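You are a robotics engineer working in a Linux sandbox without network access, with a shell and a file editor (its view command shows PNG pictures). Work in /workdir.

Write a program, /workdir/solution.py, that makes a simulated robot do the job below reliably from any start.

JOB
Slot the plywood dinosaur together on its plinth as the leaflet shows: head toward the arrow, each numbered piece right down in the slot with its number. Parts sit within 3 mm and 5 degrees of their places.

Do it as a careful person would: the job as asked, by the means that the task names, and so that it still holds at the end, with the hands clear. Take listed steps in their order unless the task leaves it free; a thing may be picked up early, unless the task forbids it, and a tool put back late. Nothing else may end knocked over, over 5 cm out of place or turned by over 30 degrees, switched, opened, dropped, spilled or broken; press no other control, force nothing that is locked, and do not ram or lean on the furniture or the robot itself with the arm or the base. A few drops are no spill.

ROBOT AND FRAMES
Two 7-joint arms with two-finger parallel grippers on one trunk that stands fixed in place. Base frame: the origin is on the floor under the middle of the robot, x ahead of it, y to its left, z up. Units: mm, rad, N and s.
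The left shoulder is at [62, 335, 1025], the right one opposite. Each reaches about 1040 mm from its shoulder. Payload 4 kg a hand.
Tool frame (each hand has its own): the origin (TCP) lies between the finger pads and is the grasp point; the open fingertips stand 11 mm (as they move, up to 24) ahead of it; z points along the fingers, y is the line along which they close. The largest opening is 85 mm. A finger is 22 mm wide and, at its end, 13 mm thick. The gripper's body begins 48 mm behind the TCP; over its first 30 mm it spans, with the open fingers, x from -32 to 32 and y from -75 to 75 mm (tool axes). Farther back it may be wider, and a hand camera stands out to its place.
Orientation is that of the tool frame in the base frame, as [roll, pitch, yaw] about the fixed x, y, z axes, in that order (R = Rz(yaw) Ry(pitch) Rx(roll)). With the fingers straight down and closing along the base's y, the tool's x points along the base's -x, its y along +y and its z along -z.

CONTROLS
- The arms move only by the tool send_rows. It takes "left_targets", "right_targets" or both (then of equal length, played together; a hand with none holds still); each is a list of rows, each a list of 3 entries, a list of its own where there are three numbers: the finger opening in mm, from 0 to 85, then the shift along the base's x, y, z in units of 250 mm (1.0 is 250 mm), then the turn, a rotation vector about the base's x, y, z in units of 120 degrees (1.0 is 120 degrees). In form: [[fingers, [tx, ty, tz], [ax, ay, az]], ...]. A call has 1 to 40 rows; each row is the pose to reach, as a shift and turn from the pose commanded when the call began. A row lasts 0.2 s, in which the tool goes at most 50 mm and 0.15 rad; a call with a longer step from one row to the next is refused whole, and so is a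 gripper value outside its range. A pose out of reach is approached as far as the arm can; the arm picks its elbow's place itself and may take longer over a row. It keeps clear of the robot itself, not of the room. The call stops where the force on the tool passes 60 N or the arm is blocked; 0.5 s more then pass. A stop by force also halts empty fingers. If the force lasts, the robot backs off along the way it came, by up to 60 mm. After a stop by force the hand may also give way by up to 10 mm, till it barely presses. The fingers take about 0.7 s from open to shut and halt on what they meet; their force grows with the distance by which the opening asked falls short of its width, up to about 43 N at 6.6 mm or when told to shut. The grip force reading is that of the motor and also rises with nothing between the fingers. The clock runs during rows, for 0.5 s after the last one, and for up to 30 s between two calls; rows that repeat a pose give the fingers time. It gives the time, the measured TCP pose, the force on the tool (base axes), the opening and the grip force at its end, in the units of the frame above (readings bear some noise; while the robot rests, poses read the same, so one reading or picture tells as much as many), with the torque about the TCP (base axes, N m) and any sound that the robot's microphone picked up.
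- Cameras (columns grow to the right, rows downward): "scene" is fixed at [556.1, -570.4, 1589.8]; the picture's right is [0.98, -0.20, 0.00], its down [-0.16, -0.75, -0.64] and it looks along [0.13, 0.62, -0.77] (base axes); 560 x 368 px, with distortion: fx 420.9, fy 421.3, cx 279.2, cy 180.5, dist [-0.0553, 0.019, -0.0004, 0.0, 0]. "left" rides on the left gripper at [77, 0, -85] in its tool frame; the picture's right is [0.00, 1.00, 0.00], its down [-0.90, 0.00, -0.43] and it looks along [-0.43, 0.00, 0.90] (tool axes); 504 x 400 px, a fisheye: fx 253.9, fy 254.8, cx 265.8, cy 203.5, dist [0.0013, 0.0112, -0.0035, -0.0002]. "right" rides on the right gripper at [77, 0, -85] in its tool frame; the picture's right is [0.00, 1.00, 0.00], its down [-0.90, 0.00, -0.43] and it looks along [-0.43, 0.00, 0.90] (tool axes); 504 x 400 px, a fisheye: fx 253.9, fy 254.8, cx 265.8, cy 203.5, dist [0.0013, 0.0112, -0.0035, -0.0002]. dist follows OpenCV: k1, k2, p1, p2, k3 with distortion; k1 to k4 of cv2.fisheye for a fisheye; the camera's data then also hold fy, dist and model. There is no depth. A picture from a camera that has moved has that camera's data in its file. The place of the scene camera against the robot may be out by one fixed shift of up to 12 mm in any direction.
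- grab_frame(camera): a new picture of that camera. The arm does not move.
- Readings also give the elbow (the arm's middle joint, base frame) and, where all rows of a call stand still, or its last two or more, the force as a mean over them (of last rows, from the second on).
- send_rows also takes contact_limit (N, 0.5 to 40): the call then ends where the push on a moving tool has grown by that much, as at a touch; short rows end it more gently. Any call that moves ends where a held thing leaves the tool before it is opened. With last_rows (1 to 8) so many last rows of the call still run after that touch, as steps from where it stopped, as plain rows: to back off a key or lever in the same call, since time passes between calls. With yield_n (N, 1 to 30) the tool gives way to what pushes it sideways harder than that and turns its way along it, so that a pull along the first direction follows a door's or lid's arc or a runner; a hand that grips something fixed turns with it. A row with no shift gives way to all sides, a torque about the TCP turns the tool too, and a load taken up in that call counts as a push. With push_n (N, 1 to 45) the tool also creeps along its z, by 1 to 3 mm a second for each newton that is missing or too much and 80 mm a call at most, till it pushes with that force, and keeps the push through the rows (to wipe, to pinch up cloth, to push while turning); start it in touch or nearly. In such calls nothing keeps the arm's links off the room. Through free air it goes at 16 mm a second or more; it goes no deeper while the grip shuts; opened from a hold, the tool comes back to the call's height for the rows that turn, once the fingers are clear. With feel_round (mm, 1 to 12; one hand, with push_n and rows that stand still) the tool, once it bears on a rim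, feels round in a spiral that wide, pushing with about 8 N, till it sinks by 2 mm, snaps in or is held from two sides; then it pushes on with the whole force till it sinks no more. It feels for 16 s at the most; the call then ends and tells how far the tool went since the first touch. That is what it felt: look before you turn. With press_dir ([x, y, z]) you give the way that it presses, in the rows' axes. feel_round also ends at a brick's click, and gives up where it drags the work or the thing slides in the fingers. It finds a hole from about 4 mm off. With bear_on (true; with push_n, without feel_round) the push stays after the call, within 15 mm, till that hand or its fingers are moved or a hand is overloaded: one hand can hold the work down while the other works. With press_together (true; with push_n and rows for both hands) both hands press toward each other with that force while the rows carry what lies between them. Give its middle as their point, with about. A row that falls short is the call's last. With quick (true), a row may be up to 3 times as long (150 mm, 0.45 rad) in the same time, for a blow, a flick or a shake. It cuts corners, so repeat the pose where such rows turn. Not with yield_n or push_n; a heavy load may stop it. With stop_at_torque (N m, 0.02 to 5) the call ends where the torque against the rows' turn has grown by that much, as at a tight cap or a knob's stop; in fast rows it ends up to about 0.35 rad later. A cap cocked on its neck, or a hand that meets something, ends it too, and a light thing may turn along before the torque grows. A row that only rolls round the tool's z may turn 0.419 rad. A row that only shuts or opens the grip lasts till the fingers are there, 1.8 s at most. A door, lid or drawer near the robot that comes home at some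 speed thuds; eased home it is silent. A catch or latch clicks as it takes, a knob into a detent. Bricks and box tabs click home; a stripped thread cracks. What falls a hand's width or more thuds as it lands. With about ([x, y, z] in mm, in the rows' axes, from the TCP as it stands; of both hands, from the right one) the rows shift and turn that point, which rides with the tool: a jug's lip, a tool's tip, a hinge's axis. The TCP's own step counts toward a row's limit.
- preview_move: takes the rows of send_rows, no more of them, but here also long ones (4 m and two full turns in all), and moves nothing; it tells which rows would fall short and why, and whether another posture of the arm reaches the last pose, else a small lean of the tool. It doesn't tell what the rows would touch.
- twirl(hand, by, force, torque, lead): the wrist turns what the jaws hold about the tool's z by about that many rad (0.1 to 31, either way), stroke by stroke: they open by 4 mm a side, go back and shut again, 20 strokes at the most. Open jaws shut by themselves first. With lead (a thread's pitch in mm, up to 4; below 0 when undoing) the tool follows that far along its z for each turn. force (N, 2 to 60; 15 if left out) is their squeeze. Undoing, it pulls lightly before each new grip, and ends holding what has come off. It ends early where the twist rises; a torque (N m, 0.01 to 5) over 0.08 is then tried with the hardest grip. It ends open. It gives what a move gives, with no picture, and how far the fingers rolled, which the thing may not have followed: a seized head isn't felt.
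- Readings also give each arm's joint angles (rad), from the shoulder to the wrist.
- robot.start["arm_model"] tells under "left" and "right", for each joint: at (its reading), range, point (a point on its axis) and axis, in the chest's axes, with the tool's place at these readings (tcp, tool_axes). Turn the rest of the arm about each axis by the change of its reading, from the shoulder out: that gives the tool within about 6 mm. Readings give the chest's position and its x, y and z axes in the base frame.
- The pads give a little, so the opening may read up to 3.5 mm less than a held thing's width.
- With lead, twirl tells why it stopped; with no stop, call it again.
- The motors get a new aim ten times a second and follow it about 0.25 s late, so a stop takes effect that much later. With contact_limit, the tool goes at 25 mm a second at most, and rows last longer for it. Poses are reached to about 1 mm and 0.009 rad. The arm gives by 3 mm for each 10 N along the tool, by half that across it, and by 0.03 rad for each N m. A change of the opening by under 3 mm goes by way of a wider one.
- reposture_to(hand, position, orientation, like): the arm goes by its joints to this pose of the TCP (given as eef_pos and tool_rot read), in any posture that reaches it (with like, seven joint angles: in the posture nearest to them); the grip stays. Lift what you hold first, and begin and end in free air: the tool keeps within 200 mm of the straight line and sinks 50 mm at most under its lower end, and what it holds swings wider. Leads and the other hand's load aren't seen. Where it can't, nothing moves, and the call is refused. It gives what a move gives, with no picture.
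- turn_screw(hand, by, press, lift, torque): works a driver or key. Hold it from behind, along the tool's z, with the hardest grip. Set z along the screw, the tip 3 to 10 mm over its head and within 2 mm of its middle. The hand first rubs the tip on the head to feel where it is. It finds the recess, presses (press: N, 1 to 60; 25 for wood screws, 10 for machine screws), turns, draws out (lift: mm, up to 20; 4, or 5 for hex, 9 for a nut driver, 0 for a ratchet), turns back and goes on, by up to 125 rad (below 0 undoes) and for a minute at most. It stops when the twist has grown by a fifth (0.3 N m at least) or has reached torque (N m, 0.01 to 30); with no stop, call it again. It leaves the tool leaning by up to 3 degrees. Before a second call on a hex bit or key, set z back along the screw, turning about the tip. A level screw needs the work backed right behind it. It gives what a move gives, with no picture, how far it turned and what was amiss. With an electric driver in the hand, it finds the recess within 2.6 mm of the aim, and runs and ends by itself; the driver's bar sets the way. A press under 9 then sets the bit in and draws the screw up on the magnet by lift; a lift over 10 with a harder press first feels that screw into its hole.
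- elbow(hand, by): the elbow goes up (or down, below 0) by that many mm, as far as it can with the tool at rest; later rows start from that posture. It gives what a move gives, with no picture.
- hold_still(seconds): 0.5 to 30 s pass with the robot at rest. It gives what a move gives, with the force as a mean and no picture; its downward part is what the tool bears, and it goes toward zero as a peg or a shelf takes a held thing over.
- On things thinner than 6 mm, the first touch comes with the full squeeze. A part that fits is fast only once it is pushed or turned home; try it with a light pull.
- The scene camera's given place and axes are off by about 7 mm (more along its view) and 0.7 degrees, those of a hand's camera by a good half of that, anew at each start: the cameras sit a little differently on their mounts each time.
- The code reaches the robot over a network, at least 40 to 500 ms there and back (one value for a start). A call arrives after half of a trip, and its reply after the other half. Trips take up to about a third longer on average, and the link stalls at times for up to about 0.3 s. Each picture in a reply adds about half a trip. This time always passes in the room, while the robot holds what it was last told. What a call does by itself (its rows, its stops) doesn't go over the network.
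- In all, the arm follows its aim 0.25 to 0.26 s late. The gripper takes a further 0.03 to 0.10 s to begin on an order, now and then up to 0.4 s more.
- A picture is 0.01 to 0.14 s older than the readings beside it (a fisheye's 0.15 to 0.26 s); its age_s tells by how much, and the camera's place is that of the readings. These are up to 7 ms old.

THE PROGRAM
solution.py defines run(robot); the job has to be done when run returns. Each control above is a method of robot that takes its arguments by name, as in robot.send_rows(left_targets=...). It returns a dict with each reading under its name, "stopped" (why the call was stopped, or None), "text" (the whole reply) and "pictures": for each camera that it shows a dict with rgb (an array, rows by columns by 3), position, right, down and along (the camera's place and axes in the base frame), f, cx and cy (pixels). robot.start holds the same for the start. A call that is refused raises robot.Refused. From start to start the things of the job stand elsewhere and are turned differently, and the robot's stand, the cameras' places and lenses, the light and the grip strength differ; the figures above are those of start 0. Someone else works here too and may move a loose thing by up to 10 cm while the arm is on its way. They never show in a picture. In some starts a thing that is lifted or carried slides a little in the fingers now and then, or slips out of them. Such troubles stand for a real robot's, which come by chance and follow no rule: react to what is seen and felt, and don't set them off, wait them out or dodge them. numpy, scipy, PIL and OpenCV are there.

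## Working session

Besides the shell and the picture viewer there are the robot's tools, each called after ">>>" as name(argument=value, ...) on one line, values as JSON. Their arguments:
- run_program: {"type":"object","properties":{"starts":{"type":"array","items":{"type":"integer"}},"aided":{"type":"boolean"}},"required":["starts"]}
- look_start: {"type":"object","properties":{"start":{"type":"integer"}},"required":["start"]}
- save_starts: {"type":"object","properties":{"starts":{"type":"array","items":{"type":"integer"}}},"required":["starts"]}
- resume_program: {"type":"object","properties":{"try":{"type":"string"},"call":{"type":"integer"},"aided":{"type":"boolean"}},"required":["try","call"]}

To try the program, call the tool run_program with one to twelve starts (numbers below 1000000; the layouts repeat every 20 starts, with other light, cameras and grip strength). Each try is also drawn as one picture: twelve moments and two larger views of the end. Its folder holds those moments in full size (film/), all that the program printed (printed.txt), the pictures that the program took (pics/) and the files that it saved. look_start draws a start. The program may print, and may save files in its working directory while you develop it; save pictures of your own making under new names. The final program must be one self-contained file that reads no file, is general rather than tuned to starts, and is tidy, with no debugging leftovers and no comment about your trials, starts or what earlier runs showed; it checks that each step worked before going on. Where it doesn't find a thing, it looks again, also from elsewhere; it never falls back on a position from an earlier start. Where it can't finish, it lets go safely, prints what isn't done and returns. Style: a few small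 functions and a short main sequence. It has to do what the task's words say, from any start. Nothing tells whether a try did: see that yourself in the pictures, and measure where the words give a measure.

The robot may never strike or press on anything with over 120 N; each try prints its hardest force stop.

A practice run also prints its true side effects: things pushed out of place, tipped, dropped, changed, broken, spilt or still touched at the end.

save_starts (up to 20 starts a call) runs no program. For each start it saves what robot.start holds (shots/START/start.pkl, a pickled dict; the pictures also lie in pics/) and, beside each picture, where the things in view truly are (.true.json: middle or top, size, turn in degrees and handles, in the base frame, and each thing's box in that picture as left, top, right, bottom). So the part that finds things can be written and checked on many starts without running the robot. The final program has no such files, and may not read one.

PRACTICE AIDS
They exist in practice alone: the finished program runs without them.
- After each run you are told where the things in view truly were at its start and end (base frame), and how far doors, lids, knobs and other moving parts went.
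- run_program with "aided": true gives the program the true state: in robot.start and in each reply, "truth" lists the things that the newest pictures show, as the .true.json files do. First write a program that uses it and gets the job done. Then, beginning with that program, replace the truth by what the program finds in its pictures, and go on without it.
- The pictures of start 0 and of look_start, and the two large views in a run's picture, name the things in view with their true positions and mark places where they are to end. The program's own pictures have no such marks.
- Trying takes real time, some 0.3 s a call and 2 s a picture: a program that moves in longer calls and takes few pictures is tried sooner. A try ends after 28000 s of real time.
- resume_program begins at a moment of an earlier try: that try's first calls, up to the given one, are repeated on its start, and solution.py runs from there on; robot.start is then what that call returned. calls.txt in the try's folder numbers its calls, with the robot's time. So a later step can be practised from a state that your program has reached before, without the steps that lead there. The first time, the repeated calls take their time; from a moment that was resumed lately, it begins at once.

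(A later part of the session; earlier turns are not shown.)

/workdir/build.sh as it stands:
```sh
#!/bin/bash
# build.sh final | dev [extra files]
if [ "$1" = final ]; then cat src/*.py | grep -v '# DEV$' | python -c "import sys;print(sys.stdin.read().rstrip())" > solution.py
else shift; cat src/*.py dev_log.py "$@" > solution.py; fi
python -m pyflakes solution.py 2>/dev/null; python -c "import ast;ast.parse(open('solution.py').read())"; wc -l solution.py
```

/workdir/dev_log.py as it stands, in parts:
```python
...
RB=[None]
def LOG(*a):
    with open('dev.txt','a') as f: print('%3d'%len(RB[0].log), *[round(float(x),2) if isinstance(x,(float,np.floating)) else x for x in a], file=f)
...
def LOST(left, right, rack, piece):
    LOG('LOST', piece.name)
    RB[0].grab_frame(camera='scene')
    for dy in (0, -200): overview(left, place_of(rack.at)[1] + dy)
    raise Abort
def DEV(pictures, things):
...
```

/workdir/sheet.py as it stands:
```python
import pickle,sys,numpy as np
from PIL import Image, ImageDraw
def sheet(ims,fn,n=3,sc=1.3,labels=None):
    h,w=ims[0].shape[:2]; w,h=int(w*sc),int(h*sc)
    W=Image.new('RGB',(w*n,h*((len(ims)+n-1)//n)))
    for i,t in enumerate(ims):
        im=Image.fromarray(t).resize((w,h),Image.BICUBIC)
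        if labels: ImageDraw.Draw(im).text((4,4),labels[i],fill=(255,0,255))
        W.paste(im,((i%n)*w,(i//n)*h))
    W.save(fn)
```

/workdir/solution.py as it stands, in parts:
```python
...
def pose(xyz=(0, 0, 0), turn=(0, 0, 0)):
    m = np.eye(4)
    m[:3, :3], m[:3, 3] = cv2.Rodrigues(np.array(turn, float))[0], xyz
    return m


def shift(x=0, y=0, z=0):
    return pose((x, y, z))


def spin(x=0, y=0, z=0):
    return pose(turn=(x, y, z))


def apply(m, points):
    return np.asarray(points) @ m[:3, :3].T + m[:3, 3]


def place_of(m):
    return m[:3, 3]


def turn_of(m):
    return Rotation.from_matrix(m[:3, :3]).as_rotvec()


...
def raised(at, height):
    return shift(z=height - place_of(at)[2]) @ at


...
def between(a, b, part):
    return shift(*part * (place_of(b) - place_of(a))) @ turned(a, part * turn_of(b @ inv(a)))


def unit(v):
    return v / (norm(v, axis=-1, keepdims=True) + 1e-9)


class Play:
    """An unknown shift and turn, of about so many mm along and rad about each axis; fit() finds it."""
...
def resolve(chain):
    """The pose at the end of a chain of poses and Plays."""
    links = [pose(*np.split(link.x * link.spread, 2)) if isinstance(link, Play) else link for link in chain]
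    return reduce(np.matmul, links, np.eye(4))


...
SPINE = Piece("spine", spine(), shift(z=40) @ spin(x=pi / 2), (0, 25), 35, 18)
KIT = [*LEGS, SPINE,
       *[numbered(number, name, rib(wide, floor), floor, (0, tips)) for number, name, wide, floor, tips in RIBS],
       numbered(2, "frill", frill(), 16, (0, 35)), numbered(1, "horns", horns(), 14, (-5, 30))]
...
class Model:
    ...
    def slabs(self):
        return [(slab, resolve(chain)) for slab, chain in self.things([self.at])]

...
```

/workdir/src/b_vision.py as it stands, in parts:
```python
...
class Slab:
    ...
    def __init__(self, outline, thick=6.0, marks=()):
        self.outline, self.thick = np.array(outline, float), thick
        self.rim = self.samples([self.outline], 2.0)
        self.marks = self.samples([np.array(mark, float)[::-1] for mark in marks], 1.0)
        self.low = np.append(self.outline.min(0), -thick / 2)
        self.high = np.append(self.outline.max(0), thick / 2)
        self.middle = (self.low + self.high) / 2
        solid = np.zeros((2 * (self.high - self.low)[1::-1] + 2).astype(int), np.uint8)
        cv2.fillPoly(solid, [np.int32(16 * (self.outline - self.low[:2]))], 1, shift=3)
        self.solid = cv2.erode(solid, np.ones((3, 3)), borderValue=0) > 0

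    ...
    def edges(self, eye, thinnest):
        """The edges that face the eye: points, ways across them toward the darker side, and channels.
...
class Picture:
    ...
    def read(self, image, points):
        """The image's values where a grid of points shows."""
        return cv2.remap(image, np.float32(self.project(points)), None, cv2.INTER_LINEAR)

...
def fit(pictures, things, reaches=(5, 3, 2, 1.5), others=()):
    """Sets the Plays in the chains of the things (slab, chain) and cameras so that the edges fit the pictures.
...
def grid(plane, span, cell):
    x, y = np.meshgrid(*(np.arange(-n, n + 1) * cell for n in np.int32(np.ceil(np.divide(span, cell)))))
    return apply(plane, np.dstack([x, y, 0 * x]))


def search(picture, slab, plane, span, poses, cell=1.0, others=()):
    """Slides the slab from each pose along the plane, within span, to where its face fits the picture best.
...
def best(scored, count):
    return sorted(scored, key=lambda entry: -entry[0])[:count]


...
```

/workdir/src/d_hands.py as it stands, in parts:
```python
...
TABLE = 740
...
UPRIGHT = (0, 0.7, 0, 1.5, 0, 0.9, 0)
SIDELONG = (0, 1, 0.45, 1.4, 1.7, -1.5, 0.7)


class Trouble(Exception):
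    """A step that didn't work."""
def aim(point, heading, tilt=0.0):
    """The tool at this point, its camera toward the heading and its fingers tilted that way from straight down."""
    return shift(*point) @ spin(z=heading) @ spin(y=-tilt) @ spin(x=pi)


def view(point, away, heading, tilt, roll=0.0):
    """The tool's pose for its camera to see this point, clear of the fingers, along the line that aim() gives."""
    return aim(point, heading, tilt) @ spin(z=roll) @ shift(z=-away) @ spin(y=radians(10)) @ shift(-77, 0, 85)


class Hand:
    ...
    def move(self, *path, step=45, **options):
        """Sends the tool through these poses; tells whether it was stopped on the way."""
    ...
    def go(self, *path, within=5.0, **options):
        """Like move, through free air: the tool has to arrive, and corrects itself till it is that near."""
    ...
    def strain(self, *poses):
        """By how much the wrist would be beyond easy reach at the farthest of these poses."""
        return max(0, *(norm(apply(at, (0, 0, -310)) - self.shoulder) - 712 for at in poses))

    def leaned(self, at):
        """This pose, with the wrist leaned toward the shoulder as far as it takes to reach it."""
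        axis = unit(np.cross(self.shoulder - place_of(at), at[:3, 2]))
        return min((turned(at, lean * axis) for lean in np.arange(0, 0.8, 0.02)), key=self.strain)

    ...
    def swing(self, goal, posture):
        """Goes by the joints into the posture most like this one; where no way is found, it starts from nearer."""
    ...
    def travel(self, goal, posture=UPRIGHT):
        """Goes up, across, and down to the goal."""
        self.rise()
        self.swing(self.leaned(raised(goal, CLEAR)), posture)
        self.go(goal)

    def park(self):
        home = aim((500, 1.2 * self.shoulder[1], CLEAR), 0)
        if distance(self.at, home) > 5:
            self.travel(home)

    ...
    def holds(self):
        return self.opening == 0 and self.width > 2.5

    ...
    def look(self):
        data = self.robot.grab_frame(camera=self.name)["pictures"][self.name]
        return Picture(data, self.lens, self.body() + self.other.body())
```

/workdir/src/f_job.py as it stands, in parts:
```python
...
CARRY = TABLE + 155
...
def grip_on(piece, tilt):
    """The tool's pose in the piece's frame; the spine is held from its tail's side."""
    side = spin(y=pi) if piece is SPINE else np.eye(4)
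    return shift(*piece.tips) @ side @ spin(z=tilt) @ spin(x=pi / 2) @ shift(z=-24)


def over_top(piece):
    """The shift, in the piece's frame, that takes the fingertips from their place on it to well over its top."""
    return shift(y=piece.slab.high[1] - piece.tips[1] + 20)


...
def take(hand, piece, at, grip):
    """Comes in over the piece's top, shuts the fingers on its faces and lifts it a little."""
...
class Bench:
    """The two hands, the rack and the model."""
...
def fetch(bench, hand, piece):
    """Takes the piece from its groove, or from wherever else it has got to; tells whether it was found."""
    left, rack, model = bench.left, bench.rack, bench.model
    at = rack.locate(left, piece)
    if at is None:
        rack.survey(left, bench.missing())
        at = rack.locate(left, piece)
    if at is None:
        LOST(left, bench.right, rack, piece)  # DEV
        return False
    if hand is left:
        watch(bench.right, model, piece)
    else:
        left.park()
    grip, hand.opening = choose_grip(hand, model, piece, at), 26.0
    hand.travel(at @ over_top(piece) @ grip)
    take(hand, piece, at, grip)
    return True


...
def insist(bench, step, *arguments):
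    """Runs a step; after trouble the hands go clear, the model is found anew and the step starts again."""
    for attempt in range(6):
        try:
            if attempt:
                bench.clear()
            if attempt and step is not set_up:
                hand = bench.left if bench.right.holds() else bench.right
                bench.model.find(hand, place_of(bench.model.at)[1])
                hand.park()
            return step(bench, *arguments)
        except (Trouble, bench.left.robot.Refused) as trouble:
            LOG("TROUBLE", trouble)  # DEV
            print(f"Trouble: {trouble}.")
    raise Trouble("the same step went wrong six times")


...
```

```bash
cd /workdir; python - <<'EOF'
s=open('src/f_job.py').read()
a,b=s.split('# ---------------------------------------------------------------- the job\n')
open('src/f_piece.py','w').write(a)
open('src/h_job.py','w').write('# ---------------------------------------------------------------- the job\n'+b.rstrip()+'\n\n\n')
import os; os.remove('src/f_job.py')
EOF
cat > src/g_fallen.py <<'EOF'
# ---------------------------------------------------------------- a fallen piece

def resting(slab, turn):
    """The slab turned this way, with its middle over the origin and its lowest corner just above it."""
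    at = turn @ shift(*-slab.middle)
    return shift(z=3 - apply(at, slab.outline @ np.eye(2, 3))[:, 2].min()) @ at


def tumble(picture, slab, point, others):
    """Searches round this point for the slab, however it may rest there; gives the best share and its pose."""
    guesses, size = [shift(*point) @ shift(*-slab.middle)], norm(slab.high - slab.middle) ** 0.5
    for count, spread, span, cell, keep in [(6000, 1, 65, 0.5, 8), (200, 0.1, 12, 0.25, 1)]:
        turns, found = spread * Rotation.random(count, 0).as_rotvec(), []
        for at in guesses:
            plane, turn = shift(*apply(at, slab.middle)[:2], TABLE + 8), spin(*turn_of(at))
            poses = [resting(slab, spin(*change) @ turn) for change in turns]
            found += best(search(picture, slab, plane, (span, span), poses, cell * size, others), keep)
        guesses = [at for _, at in found]
    return best([settle([picture], slab, at, others) for at in guesses], 1)[0]


def settle(pictures, slab, at, others):
    """Fits the slab from this pose, free to move every way; gives the share and its pose."""
    chain = [at @ shift(*slab.middle), Play(5, 0.1), shift(*-slab.middle)]
    return fit(pictures, [(slab, chain)], (6, 4, 4, 3, 2, 1.5), others)[0], resolve(chain)


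def look_down(bench, point, inward, tilt=30):
    """A picture of this point from the nearer hand, with its line of sight turned inward by so many degrees."""
    hand = bench.left if point[1] > 0 else bench.right
    hand.other.park()
    hand.opening = 26.0
    hand.travel(hand.leaned(view(point, 300, radians(inward) * -np.sign(hand.shoulder[1]), radians(tilt))))
    return hand.look()


def find_fallen(bench, piece):
    """Searches the table patch by patch, from two sides; a find has to hold in two more pictures."""
    others = bench.model.slabs()[1:] + [(other.slab, at) for other, at in bench.rack.spots.items() if other is not piece]
    for inward, y, x in product((10, 70), range(190, -420, -120), (0, -110, 110)):
        point = apply(bench.rack.at, (x, y, 0))
        picture = look_down(bench, point, inward)
        share, at = tumble(picture, piece.slab, point, others)
        LOG("  tumble", x, y, inward, share, apply(at, piece.slab.middle), at[2, :3])  # DEV
        if share > 0.3:
            pictures = [look_down(bench, apply(at, piece.slab.middle), inward + turn) for turn in (-25, 25)]
            share, at = settle([picture, *pictures], piece.slab, at, others)
            DEV([picture, *pictures], [(piece.slab, [at])])  # DEV
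            LOG("  FOUND?", share, apply(at, piece.slab.middle), at[2, :3], TRUE(piece))  # DEV
            if share > 0.3:
                return at


def table_edge(bench, y):
    """The x at which the table's wood begins."""
    picture, points = look_down(bench, (520, y, TABLE), 0, 0), grid(shift(490, y, TABLE), (60, 40), 0.5)
    return points[0, np.argmax(np.gradient(picture.read(picture.channels[..., 1], points).mean(0))), 0]


def pinches(piece):
    """The width of the piece's top, and the tool's poses, over the piece's back, for taking that by its edges."""
    top, rim = piece.slab.high[1], piece.slab.rim[0]
    width = np.ptp(rim[rim[:, 1] > top - 10, 0])
    if width > 70:
        raise Trouble(f"the {piece.name} lies where the fingers can't get hold of it")
    ahead = (57 ** 2 - (width / 2 - 6) ** 2) ** 0.5 - 32.7
    return width, [shift(0, top + 1 - 10 * lean, 3 - 11 * abs(lean)) @ spin(x=lean) @ spin(z=side) @ shift(z=-ahead)
                   for lean in np.linspace(-0.6, 0.6, 9) for side in (pi / 2, -pi / 2)]


def lay_out(bench, piece, at):
    """Picks a lying piece up by its edges and lays it down with its top out over the table's edge; gives its pose."""
    def effort(hand, pinch):
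        camera, fingers = (at @ pinch)[:3, 0], (at @ pinch)[:3, 2]
        return hand.strain(at @ pinch, goal @ pinch) + 200 * fingers[2] - 5 * camera @ unit(place_of(at) - hand.shoulder)

    width, grips = pinches(piece)
    at = at if at[2, 2] < 0 else at @ spin(y=pi)
    goal = aim((table_edge(bench, 160) + 5 + piece.slab.balance, 160, TABLE + 3), -pi / 2)
    hand, pinch = min(product((bench.left, bench.right), grips), key=lambda pair: effort(*pair))
    LOG("  pinch", hand.name, width, "edge", place_of(goal)[0] - 5 - piece.slab.balance, (at @ pinch)[:3, 2], pinch[:3, 2], hand.strain(at @ pinch, goal @ pinch))  # DEV
    hand.other.park()
    hand.opening = opening = width + 14
    hand.travel(at @ pinch @ shift(z=-80))
    hand.go(at @ pinch @ shift(z=-15), step=8, contact_limit=6, within=1.5)
    hand.move(at @ pinch, step=4, contact_limit=6)
    hand.grip(0)
    LOG("  pinched", hand.width, place_of(inv(at @ pinch) @ hand.at), hand.force)  # DEV
    SNAP(hand)  # DEV
    if abs(hand.width - width) > 6:
        hand.grip(opening)
        raise Trouble(f"the fingers missed the {piece.name}")
    hand.go(hand.told @ shift(z=-40), step=10)
    hand.travel(shift(z=10) @ goal @ pinch)
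    hand.go(shift(z=5) @ goal @ pinch, within=1.5)
    hand.move(goal @ pinch, step=3, contact_limit=4)
    LOG("  laid", hand.width, place_of(inv(goal @ pinch) @ hand.at), hand.force)  # DEV
    hand.grip(opening)
    hand.park()
    SNAP(hand)  # DEV
    LOG("  lies", apply(goal, piece.slab.middle), TRUE(piece))  # DEV
    return goal


def take_level(hand, piece, at):
    """Takes the piece at the table's edge by its faces, with the tool level and the fingers clear of the table."""
    grip = shift(y=max(0, piece.slab.balance + 15 - piece.tips[1])) @ grip_on(piece, radians(42))
    away, hand.opening = shift(-20, 400, 250) @ at @ grip, 26.0
    hand.swing(away, ELBOW_OUT)
    try:
        hand.go(at @ over_top(piece) @ grip)
        take(hand, piece, at, grip)
    finally:
        hand.move(shift(x=-40) @ hand.told, away)
    hand.park()


EOF
python - <<'EOF'
import re
def sub(f,a,b):
    s=open(f).read(); assert s.count(a)==1,(f,a,s.count(a)); open(f,'w').write(s.replace(a,b))
sub('src/d_hands.py','SIDELONG = (0, 1, 0.45, 1.4, 1.7, -1.5, 0.7)\n','SIDELONG = (0, 1, 0.45, 1.4, 1.7, -1.5, 0.7)\nELBOW_OUT = (-1.6, 1.1, -0.6, 1.7, 2.2, -1.3, 0.9)\n')
sub('src/b_vision.py','''        self.middle = (self.low + self.high) / 2
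''','''        self.middle = (self.low + self.high) / 2
        moments = cv2.moments(np.float32(self.outline))
        self.balance = moments["m01"] / moments["m00"]
''')
sub('src/h_job.py','''    if at is None:
        LOST(left, bench.right, rack, piece)  # DEV
        return False
''','''    if at is None:
        at = find_fallen(bench, piece)
    if at is None:
        return False
    if at[2, 1] < 0.85:
        take_level(left, piece, lay_out(bench, piece, at))
        return True
    if piece is not SPINE and at[:3, 0] @ (1, -3, 0) < 0:
        at = at @ spin(y=pi)
''')
EOF
cat >> dev_log.py <<'EOF'
NAMES={'fore leg piece':'fore legs','hind leg piece':'hind legs','dinosaur spine':'spine','horn piece':'horns','neck frill':'frill'}
def TRUE(piece):
    for n, kw, o in RB[0].log[::-1][:6]:
        for t in (o.get('truth') or []) if isinstance(o, dict) else []:
            if piece.name.startswith(NAMES.get(t['name'], t['name'])): return 'true', t.get('centre'), t.get('tilt')
def SNAP(hand):
    if 'truth' in RB[0].start: RB[0].grab_frame(camera='scene'); hand.look()
EOF
cat > dev_slip.py <<'EOF'
_carry = carry
RNG = [None]; DONE = set(); WHICH = range(3, 12)
def carry(hand, seat):
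    k = len(BENCH[0].model.built) + len(SKIPPED)
    if k in DONE or k not in WHICH: return _carry(hand, seat)
    DONE.add(k); rng = RNG[0]
    up = hand.leaned(raised(hand.told @ inv(hand.hold), CARRY) @ hand.hold); over = hand.leaned(raised(seat, CARRY) @ hand.hold)
    u = rng.uniform(0, 2)
    if u < 1: hand.go(between(hand.told, up, u))
    else: hand.go(up); hand.go(between(up, over, u - 1))
    LOG('DROP', KIT[k].name, u, place_of(hand.at))
    hand.grip(12); hand.grip(0)
    raise Trouble('dropped')
BENCH = [None]; SKIPPED = []
def _run(robot):
    RNG[0] = np.random.default_rng(int(robot.start['pictures']['scene']['rgb'].sum()))
    BENCH[0] = bench = Bench(robot)
    bench.missing = lambda: [p for p in KIT if p not in bench.model.built and p not in SKIPPED]
    insist(bench, set_up)
    LOG('LENS', bench.left.lens.tolist(), bench.right.lens.tolist())
    for piece in KIT:
        try: insist(bench, build_in, piece)
        except Trouble:
            LOG('FAILED', piece.name); SKIPPED.append(piece); robot.grab_frame(camera='scene')
            if len(SKIPPED) > 1 or bench.left.holds() or KIT.index(piece) < 3: return
    print([p.name for p in SKIPPED])
EOF
./build.sh dev dev_slip.py; sed -i 's/for attempt in range(6):/for attempt in range(3):/' solution.py
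```

```text
1135 solution.py
```

>>> run_program(starts=[0,1,2], aided=true)

```text
start 0: the program ran to its end; ended at 897 s after 487 calls; force stops 0; side effects: none; picture: runs/023_start0/film.png
truly, at the start (base frame, mm): model plinth middle [697.0, -93.0, 749.0], turned 154.0 degrees; fore leg piece middle [755.0, 179.0, 790.0], turned -90.0 degrees; hind leg piece middle [755.0, 67.0, 790.0], turned -90.0 degrees; dinosaur spine middle [643.0, 175.0, 772.0], turned -90.0 degrees; horn piece middle [699.0, 146.0, 779.0], turned -90.0 degrees; neck frill middle [755.0, 293.0, 780.0], turned -90.0 degrees; shoulder rib middle [587.0, 59.0, 776.0], turned -90.0 degrees; chest rib middle [699.0, 297.0, 781.0], turned -90.0 degrees; belly rib middle [699.0, 61.0, 785.0], turned -90.0 degrees; flank rib middle [587.0, 297.0, 778.0], turned -90.0 degrees; loin rib middle [587.0, 205.0, 773.0], turned -90.0 degrees; large tail bone middle [699.0, 207.0, 769.0], turned -90.0 degrees; small tail bone middle [587.0, 133.0, 767.0], turned -90.0 degrees; green plug middle [562.0, 466.0, 746.0], turned 180.0 degrees; blue plug middle [605.0, 488.0, 746.0], turned 180.0 degrees; red plug middle [648.0, 502.0, 746.0], turned 180.0 degrees
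truly, at the end (base frame, mm): model plinth middle [620.0, -112.0, 749.0], turned -133.0 degrees; fore leg piece middle [663.0, -66.0, 789.0], turned -43.0 degrees; hind leg piece middle [577.0, -158.0, 789.0], turned -43.0 degrees; dinosaur spine middle [620.0, -112.0, 824.0], turned -133.0 degrees; horn piece middle [699.0, 146.0, 779.0], turned -90.0 degrees; neck frill middle [755.0, 293.0, 780.0], turned -90.0 degrees; shoulder rib middle [538.0, 94.0, 761.0], turned 128.0 degrees; chest rib middle [654.0, 70.0, 758.0], turned 78.0 degrees; belly rib middle [699.0, 61.0, 785.0], turned -90.0 degrees; flank rib middle [587.0, 297.0, 778.0], turned -90.0 degrees; loin rib middle [587.0, 205.0, 773.0], turned -90.0 degrees; large tail bone middle [699.0, 207.0, 769.0], turned -90.0 degrees; small tail bone middle [587.0, 133.0, 767.0], turned -90.0 degrees; green plug middle [562.0, 466.0, 746.0], turned 180.0 degrees; blue plug middle [605.0, 488.0, 746.0], turned 180.0 degrees; planet gear middle [596.0, -430.0, 747.0], turned -90.0 degrees
Trouble: dropped.
Trouble: the left hand didn't get to its place.
Trouble: the left hand didn't get to its place.
Trouble: dropped.
Trouble: the left hand didn't get to its place.
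Trouble: the left hand didn't get to its place.

start 1: the program ran to its end; ended at 949 s after 471 calls; force stops 0; side effects: none; picture: runs/023_start1/film.png
truly, at the start (base frame, mm): model plinth middle [671.0, -275.0, 749.0], turned -45.0 degrees; fore leg piece middle [755.0, 79.0, 790.0], turned -90.0 degrees; hind leg piece middle [755.0, -33.0, 790.0], turned -90.0 degrees; dinosaur spine middle [643.0, 75.0, 772.0], turned -90.0 degrees; horn piece middle [699.0, 46.0, 779.0], turned -90.0 degrees; neck frill middle [755.0, 193.0, 780.0], turned -90.0 degrees; shoulder rib middle [587.0, -41.0, 776.0], turned -90.0 degrees; chest rib middle [699.0, 197.0, 781.0], turned -90.0 degrees; belly rib middle [699.0, -39.0, 785.0], turned -90.0 degrees; flank rib middle [587.0, 197.0, 778.0], turned -90.0 degrees; loin rib middle [587.0, 105.0, 773.0], turned -90.0 degrees; large tail bone middle [699.0, 107.0, 769.0], turned -90.0 degrees; small tail bone middle [587.0, 33.0, 767.0], turned -90.0 degrees; planet gear middle [596.0, -530.0, 747.0], turned -90.0 degrees; green plug middle [562.0, 366.0, 746.0], turned 180.0 degrees; planet gear middle [681.0, -535.0, 747.0], turned -83.0 degrees
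truly, at the end (base frame, mm): model plinth middle [626.0, -216.0, 749.0], turned -131.0 degrees; fore leg piece middle [667.0, -168.0, 789.0], turned -41.0 degrees; hind leg piece middle [585.0, -263.0, 789.0], turned -41.0 degrees; dinosaur spine middle [625.0, -217.0, 824.0], turned -131.0 degrees; horn piece middle [699.0, 46.0, 779.0], turned -90.0 degrees; neck frill middle [755.0, 193.0, 780.0], turned -90.0 degrees; shoulder rib middle [602.0, -35.0, 784.0], turned -84.0 degrees; chest rib middle [666.0, -113.0, 791.0], turned -47.0 degrees; belly rib middle [699.0, -39.0, 785.0], turned -90.0 degrees; flank rib middle [587.0, 197.0, 778.0], turned -90.0 degrees; loin rib middle [587.0, 105.0, 773.0], turned -90.0 degrees; large tail bone middle [699.0, 107.0, 769.0], turned -90.0 degrees; small tail bone middle [587.0, 33.0, 767.0], turned -90.0 degrees; green plug middle [562.0, 366.0, 746.0], turned 180.0 degrees; blue plug middle [605.0, 388.0, 746.0], turned 180.0 degrees; planet gear middle [596.0, -530.0, 747.0], turned -90.0 degrees
Trouble: dropped.
Trouble: the left hand didn't get to its place.
Trouble: the left hand didn't get to its place.
Trouble: dropped.
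Trouble: the left hand didn't get to its place.
Trouble: the left hand didn't get to its place.

start 2: the program ran to its end; ended at 1195 s after 559 calls; force stops 0; side effects: tri frill is still touched; picture: runs/023_start2/film.png
truly, at the start (base frame, mm): model plinth middle [706.0, -144.0, 749.0], turned 62.0 degrees; fore leg piece middle [755.0, 229.0, 790.0], turned -90.0 degrees; hind leg piece middle [755.0, 117.0, 790.0], turned -90.0 degrees; dinosaur spine middle [643.0, 225.0, 772.0], turned -90.0 degrees; horn piece middle [699.0, 196.0, 779.0], turned -90.0 degrees; neck frill middle [755.0, 343.0, 780.0], turned -90.0 degrees; shoulder rib middle [587.0, 109.0, 776.0], turned -90.0 degrees; chest rib middle [699.0, 347.0, 781.0], turned -90.0 degrees; belly rib middle [699.0, 111.0, 785.0], turned -90.0 degrees; flank rib middle [587.0, 347.0, 778.0], turned -90.0 degrees; loin rib middle [587.0, 255.0, 773.0], turned -90.0 degrees; large tail bone middle [699.0, 257.0, 769.0], turned -90.0 degrees; small tail bone middle [587.0, 183.0, 767.0], turned -90.0 degrees; planet gear middle [596.0, -380.0, 747.0], turned -90.0 degrees; planet gear middle [681.0, -385.0, 747.0], turned -83.0 degrees; green plug middle [562.0, 516.0, 746.0], turned 180.0 degrees
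truly, at the end (base frame, mm): model plinth middle [629.0, -60.0, 749.0], turned -133.0 degrees; fore leg piece middle [673.0, -14.0, 789.0], turned -43.0 degrees; hind leg piece middle [586.0, -106.0, 789.0], turned -43.0 degrees; dinosaur spine middle [629.0, -61.0, 824.0], turned -134.0 degrees; horn piece middle [699.0, 196.0, 779.0], turned -90.0 degrees; neck frill middle [766.0, 343.0, 782.0], turned -90.0 degrees; shoulder rib middle [577.0, 152.0, 758.0], turned 162.0 degrees; chest rib middle [728.0, 319.0, 768.0], turned -90.0 degrees; belly rib middle [699.0, 111.0, 785.0], turned -90.0 degrees; flank rib middle [587.0, 347.0, 778.0], turned -90.0 degrees; loin rib middle [587.0, 255.0, 773.0], turned -90.0 degrees; large tail bone middle [699.0, 257.0, 769.0], turned -90.0 degrees; small tail bone middle [587.0, 183.0, 767.0], turned -90.0 degrees; yellow plug middle [691.0, 506.0, 746.0], turned 180.0 degrees; red plug middle [648.0, 552.0, 746.0], turned 180.0 degrees; blue plug middle [605.0, 538.0, 746.0], turned 180.0 degrees
Trouble: dropped.
Trouble: the left hand didn't get to its place.
Trouble: the left hand didn't get to its place.
Trouble: dropped.
Trouble: the fingers missed the chest rib (4).
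Trouble: the fingers missed the chest rib (4).
```

```bash
cd /workdir; for s in 0 1 2; do echo == $s; sed -n '/DROP/,$p' runs/023_start$s/dev.txt | grep -vE "survey|rack|plinth|step" | sed 's/hand out of reach, approached as far as the arm can//' | cut -c1-170 | awk '!/!/ || !seen[$4 $5 $9 $10]++' | head -40; done
```

```text
== 0
261 DROP shoulder rib (3) 1.73 [625.7 -38.1 960.1]
262    ! heard: thud
263 TROUBLE dropped
274 shoulder rib (3)
277   stands 0.12 [588.09  59.46 745.98]
299   tumble 0 190 10 0.74 [728.7  418.61 764.09] [0.24 0.67 0.7 ]
305    REFUSED reposture_to it found no way there; nothing moved
309   FOUND? 0.49 [744.09 423.02 741.13] [0.48 0.66 0.58] ('true', [538.0, 94.0, 761.0], 117)
313   pinch left 16.0 edge 506.0 [-0.42  0.31 -0.85] [ 0.   -0.56  0.83] 103.27
316    ! left : row 2 (row 2: joint 4 at its end (1 is at the shoulder); short by 31.0 mm and 0.122 rad)
323 TROUBLE the left hand didn't get to its place
331 shoulder rib (3)
352   tumble 0 190 10 0.81 [729.18 418.71 763.56] [0.28 0.67 0.69]
360   FOUND? 0.53 [745.78 425.78 738.96] [0.52 0.64 0.57] ('true', [538.0, 94.0, 761.0], 117)
364   pinch left 16.0 edge 507.0 [-0.44  0.34 -0.83] [ 0.   -0.56  0.83] 112.9
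374 TROUBLE the left hand didn't get to its place
374 FAILED shoulder rib (3)
375 chest rib (4)
379   stands 0.82 [699.04 297.74 746.05]
387   picked chest rib (4) 6.1 [0.29 0.3  0.14] [ 0. 20.  0.]
390 DROP chest rib (4) 1.86 [638.2 -35.4 969.4]
392 TROUBLE dropped
403 chest rib (4)
406   stands 0.03 [700.21 297.69 746.14]
428   tumble 0 190 10 0.37 [727.05 431.09 772.39] [-0.3   0.52 -0.8 ]
436   FOUND? 0.28 [732.17 435.44 760.82] [-0.39  0.57 -0.72] ('true', [654.0, 70.0, 758.0], 90)
446    ! left : row 1 (row 1: joint 4, 7 at its end (1 is at the shoulder); short by 29.0 mm and 0.0 rad)
446 TROUBLE the left hand didn't get to its place
454 chest rib (4)
475   tumble 0 190 10 0.21 [699.43 383.3  783.46] [ 0.66 -0.75  0.03]
485 TROUBLE the left hand didn't get to its place
485 FAILED chest rib (4)
== 1
247 DROP shoulder rib (3) 0.98 [587.5 -32.4 957.4]
248    ! heard: thud
249 TROUBLE dropped
260 shoulder rib (3)
263   stands 0.03 [586.38 -41.39 745.9 ]
285   tumble 0 190 10 0.39 [731.27 326.27 765.51] [0.3  0.5  0.81]
293   FOUND? 0.21 [731.1  328.18 764.28] [0.34 0.51 0.79] ('true', [602.0, -35.0, 784.0], 29)
296    ! left : row 2 (row 2: joint 4 at its end (1 is at the shoulder); short by 22.0 mm and 0.0 rad)
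303 TROUBLE the left hand didn't get to its place
311 shoulder rib (3)
332   tumble 0 190 10 0.39 [728.56 325.3  768.24] [-0.34  0.48 -0.81]
340   FOUND? 0.23 [730.45 328.56 764.4 ] [-0.37  0.52 -0.77] ('true', [602.0, -35.0, 784.0], 29)
350 TROUBLE the left hand didn't get to its place
350 FAILED shoulder rib (3)
351 chest rib (4)
355   stands 0.87 [698.34 196.65 746.09]
363   picked chest rib (4) 5.9 [-0.3   0.36  0.36] [ 0. 20.  0.]
366 DROP chest rib (4) 1.72 [650.5 -85.1 969.4]
368 TROUBLE dropped
379 chest rib (4)
382   stands 0.02 [699.12 200.12 746.23]
404   tumble 0 190 10 0.36 [729.97 331.15 768.94] [-0.29  0.52 -0.8 ]
412   FOUND? 0.2 [729.09 332.3  769.23] [-0.29  0.52 -0.8 ] ('true', [666.0, -113.0, 791.0], 55)
422 TROUBLE the left hand didn't get to its place
430 chest rib (4)
451   tumble 0 190 10 0.34 [730.56 329.94 769.21] [-0.29  0.51 -0.81]
459   FOUND? 0.2 [734.15 330.58 766.04] [-0.24  0.48 -0.84] ('true', [666.0, -113.0, 791.0], 55)
469 TROUBLE the left hand didn't get to its place
469 FAILED chest rib (4)
== 2
291 DROP shoulder rib (3) 1.68 [632.2  18.3 959. ]
292    ! heard: thud
293 TROUBLE dropped
305 shoulder rib (3)
308   stands 0.12 [587.35 108.94 746.06]
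330   tumble 0 190 10 0.87 [728.22 469.67 763.65] [0.28 0.69 0.67]
338   FOUND? 0.35 [744.41 472.77 742.97] [0.36 0.69 0.63] ('true', [577.0, 152.0, 758.0], 90)
342   pinch left 16.0 edge 506.0 [-0.33  0.26 -0.91] [ 0.   -0.56  0.83] 70.42
345    ! left : row 2 (row 2: joint 4 at its end (1 is at the shoulder); short by 31.0 mm and 0.105 rad)
352 TROUBLE the left hand didn't get to its place
360 shoulder rib (3)
381   tumble 0 190 10 0.8 [729.17 468.96 762.91] [-0.28  0.68 -0.68]
389   FOUND? 0.45 [743.45 473.67 742.55] [-0.46  0.69 -0.57] ('true', [577.0, 152.0, 758.0], 90)
393   pinch left 16.0 edge 506.0 [-0.41  0.32 -0.85] [ 0.   -0.56  0.83] 98.82
403 TROUBLE the left hand didn't get to its place
403 FAILED shoulder rib (3)
404 chest rib (4)
408   stands 0.84 [698.96 346.81 746.17]
416   picked chest rib (4) 6.0 [-0.5  -1.3  -0.82] [ 0. 20.  0.]
419 DROP chest rib (4) 1.06 [694.6 329.5 968. ]
421 TROUBLE dropped
432 chest rib (4)
435   stands 0.06 [699.74 346.51 746.17]
459   tumble 0 190 10 0.28 [707.75 362.08 769.29] [ 0.27  0.41 -0.87]
463   tumble -110 190 10 0.2 [617.46 403.26 786.32] [ 0.52 -0.84 -0.15]
467   tumble 110 190 10 0.25 [763.04 360.3  796.2 ] [-0.5   0.85  0.17]
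471   tumble 0 70 10 0.85 [724.26 319.15 773.19] [-0.03  0.5  -0.86]
479   FOUND? 0.84 [725.8  318.83 772.05] [-0.    0.49 -0.87] ('true', [726.0, 319.0, 771.0], 62)
483   pinch left 16.0 edge 506.0 [ 0.06 -0.   -1.  ] [ 0.   -0.43  0.9 ] 0
490    STOP stopped in row 2 (left hand): the held thing left the tool; the commanded pose is now the measured one
490   pinched 0.2 [-0.83 -0.8  -0.64] [-0.6, 0.0, -1.0]
493 TROUBLE the fingers missed the chest rib (4)
501 chest rib (4)
523   tumble 0 190 10 0.3 [712.41 359.68 763.63] [-0.28  0.39  0.87]
527   tumble -110 190 10 0.18 [580.36 408.35 800.15] [ 0.58  0.8  -0.18]
532   tumble 110 190 10 0.26 [766.81 360.24 795.21] [ 0.51  0.85 -0.12]
536   tumble 0 70 10 0.85 [725.92 318.48 771.23] [ 0.01  0.45 -0.9 ]
544   FOUND? 0.86 [726.56 318.75 770.86] [-0.01  0.45 -0.89] ('true', [727.0, 319.0, 769.0], 65)
548   pinch left 16.0 edge 506.5 [ 0.02 -0.01 -1.  ] [ 0.   -0.43  0.9 ] 0
554   pinched 0.0 [-0.07 -0.61  0.  ] [-0.9, 1.0, 0.0]
```

```bash
cd /workdir; ls runs/023_start2/fit*.jpg | tail -5; python - <<'EOF'
from lib import *
ims=[cv2.imread(f)[...,::-1] for f in ['runs/023_start2/fit338.jpg','runs/023_start2/fit479.jpg']]
sheet(ims,'v/a.png',1,0.55)
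EOF
```

```text
runs/023_start2/fit274.jpg
runs/023_start2/fit338.jpg
runs/023_start2/fit389.jpg
runs/023_start2/fit479.jpg
runs/023_start2/fit544.jpg
```

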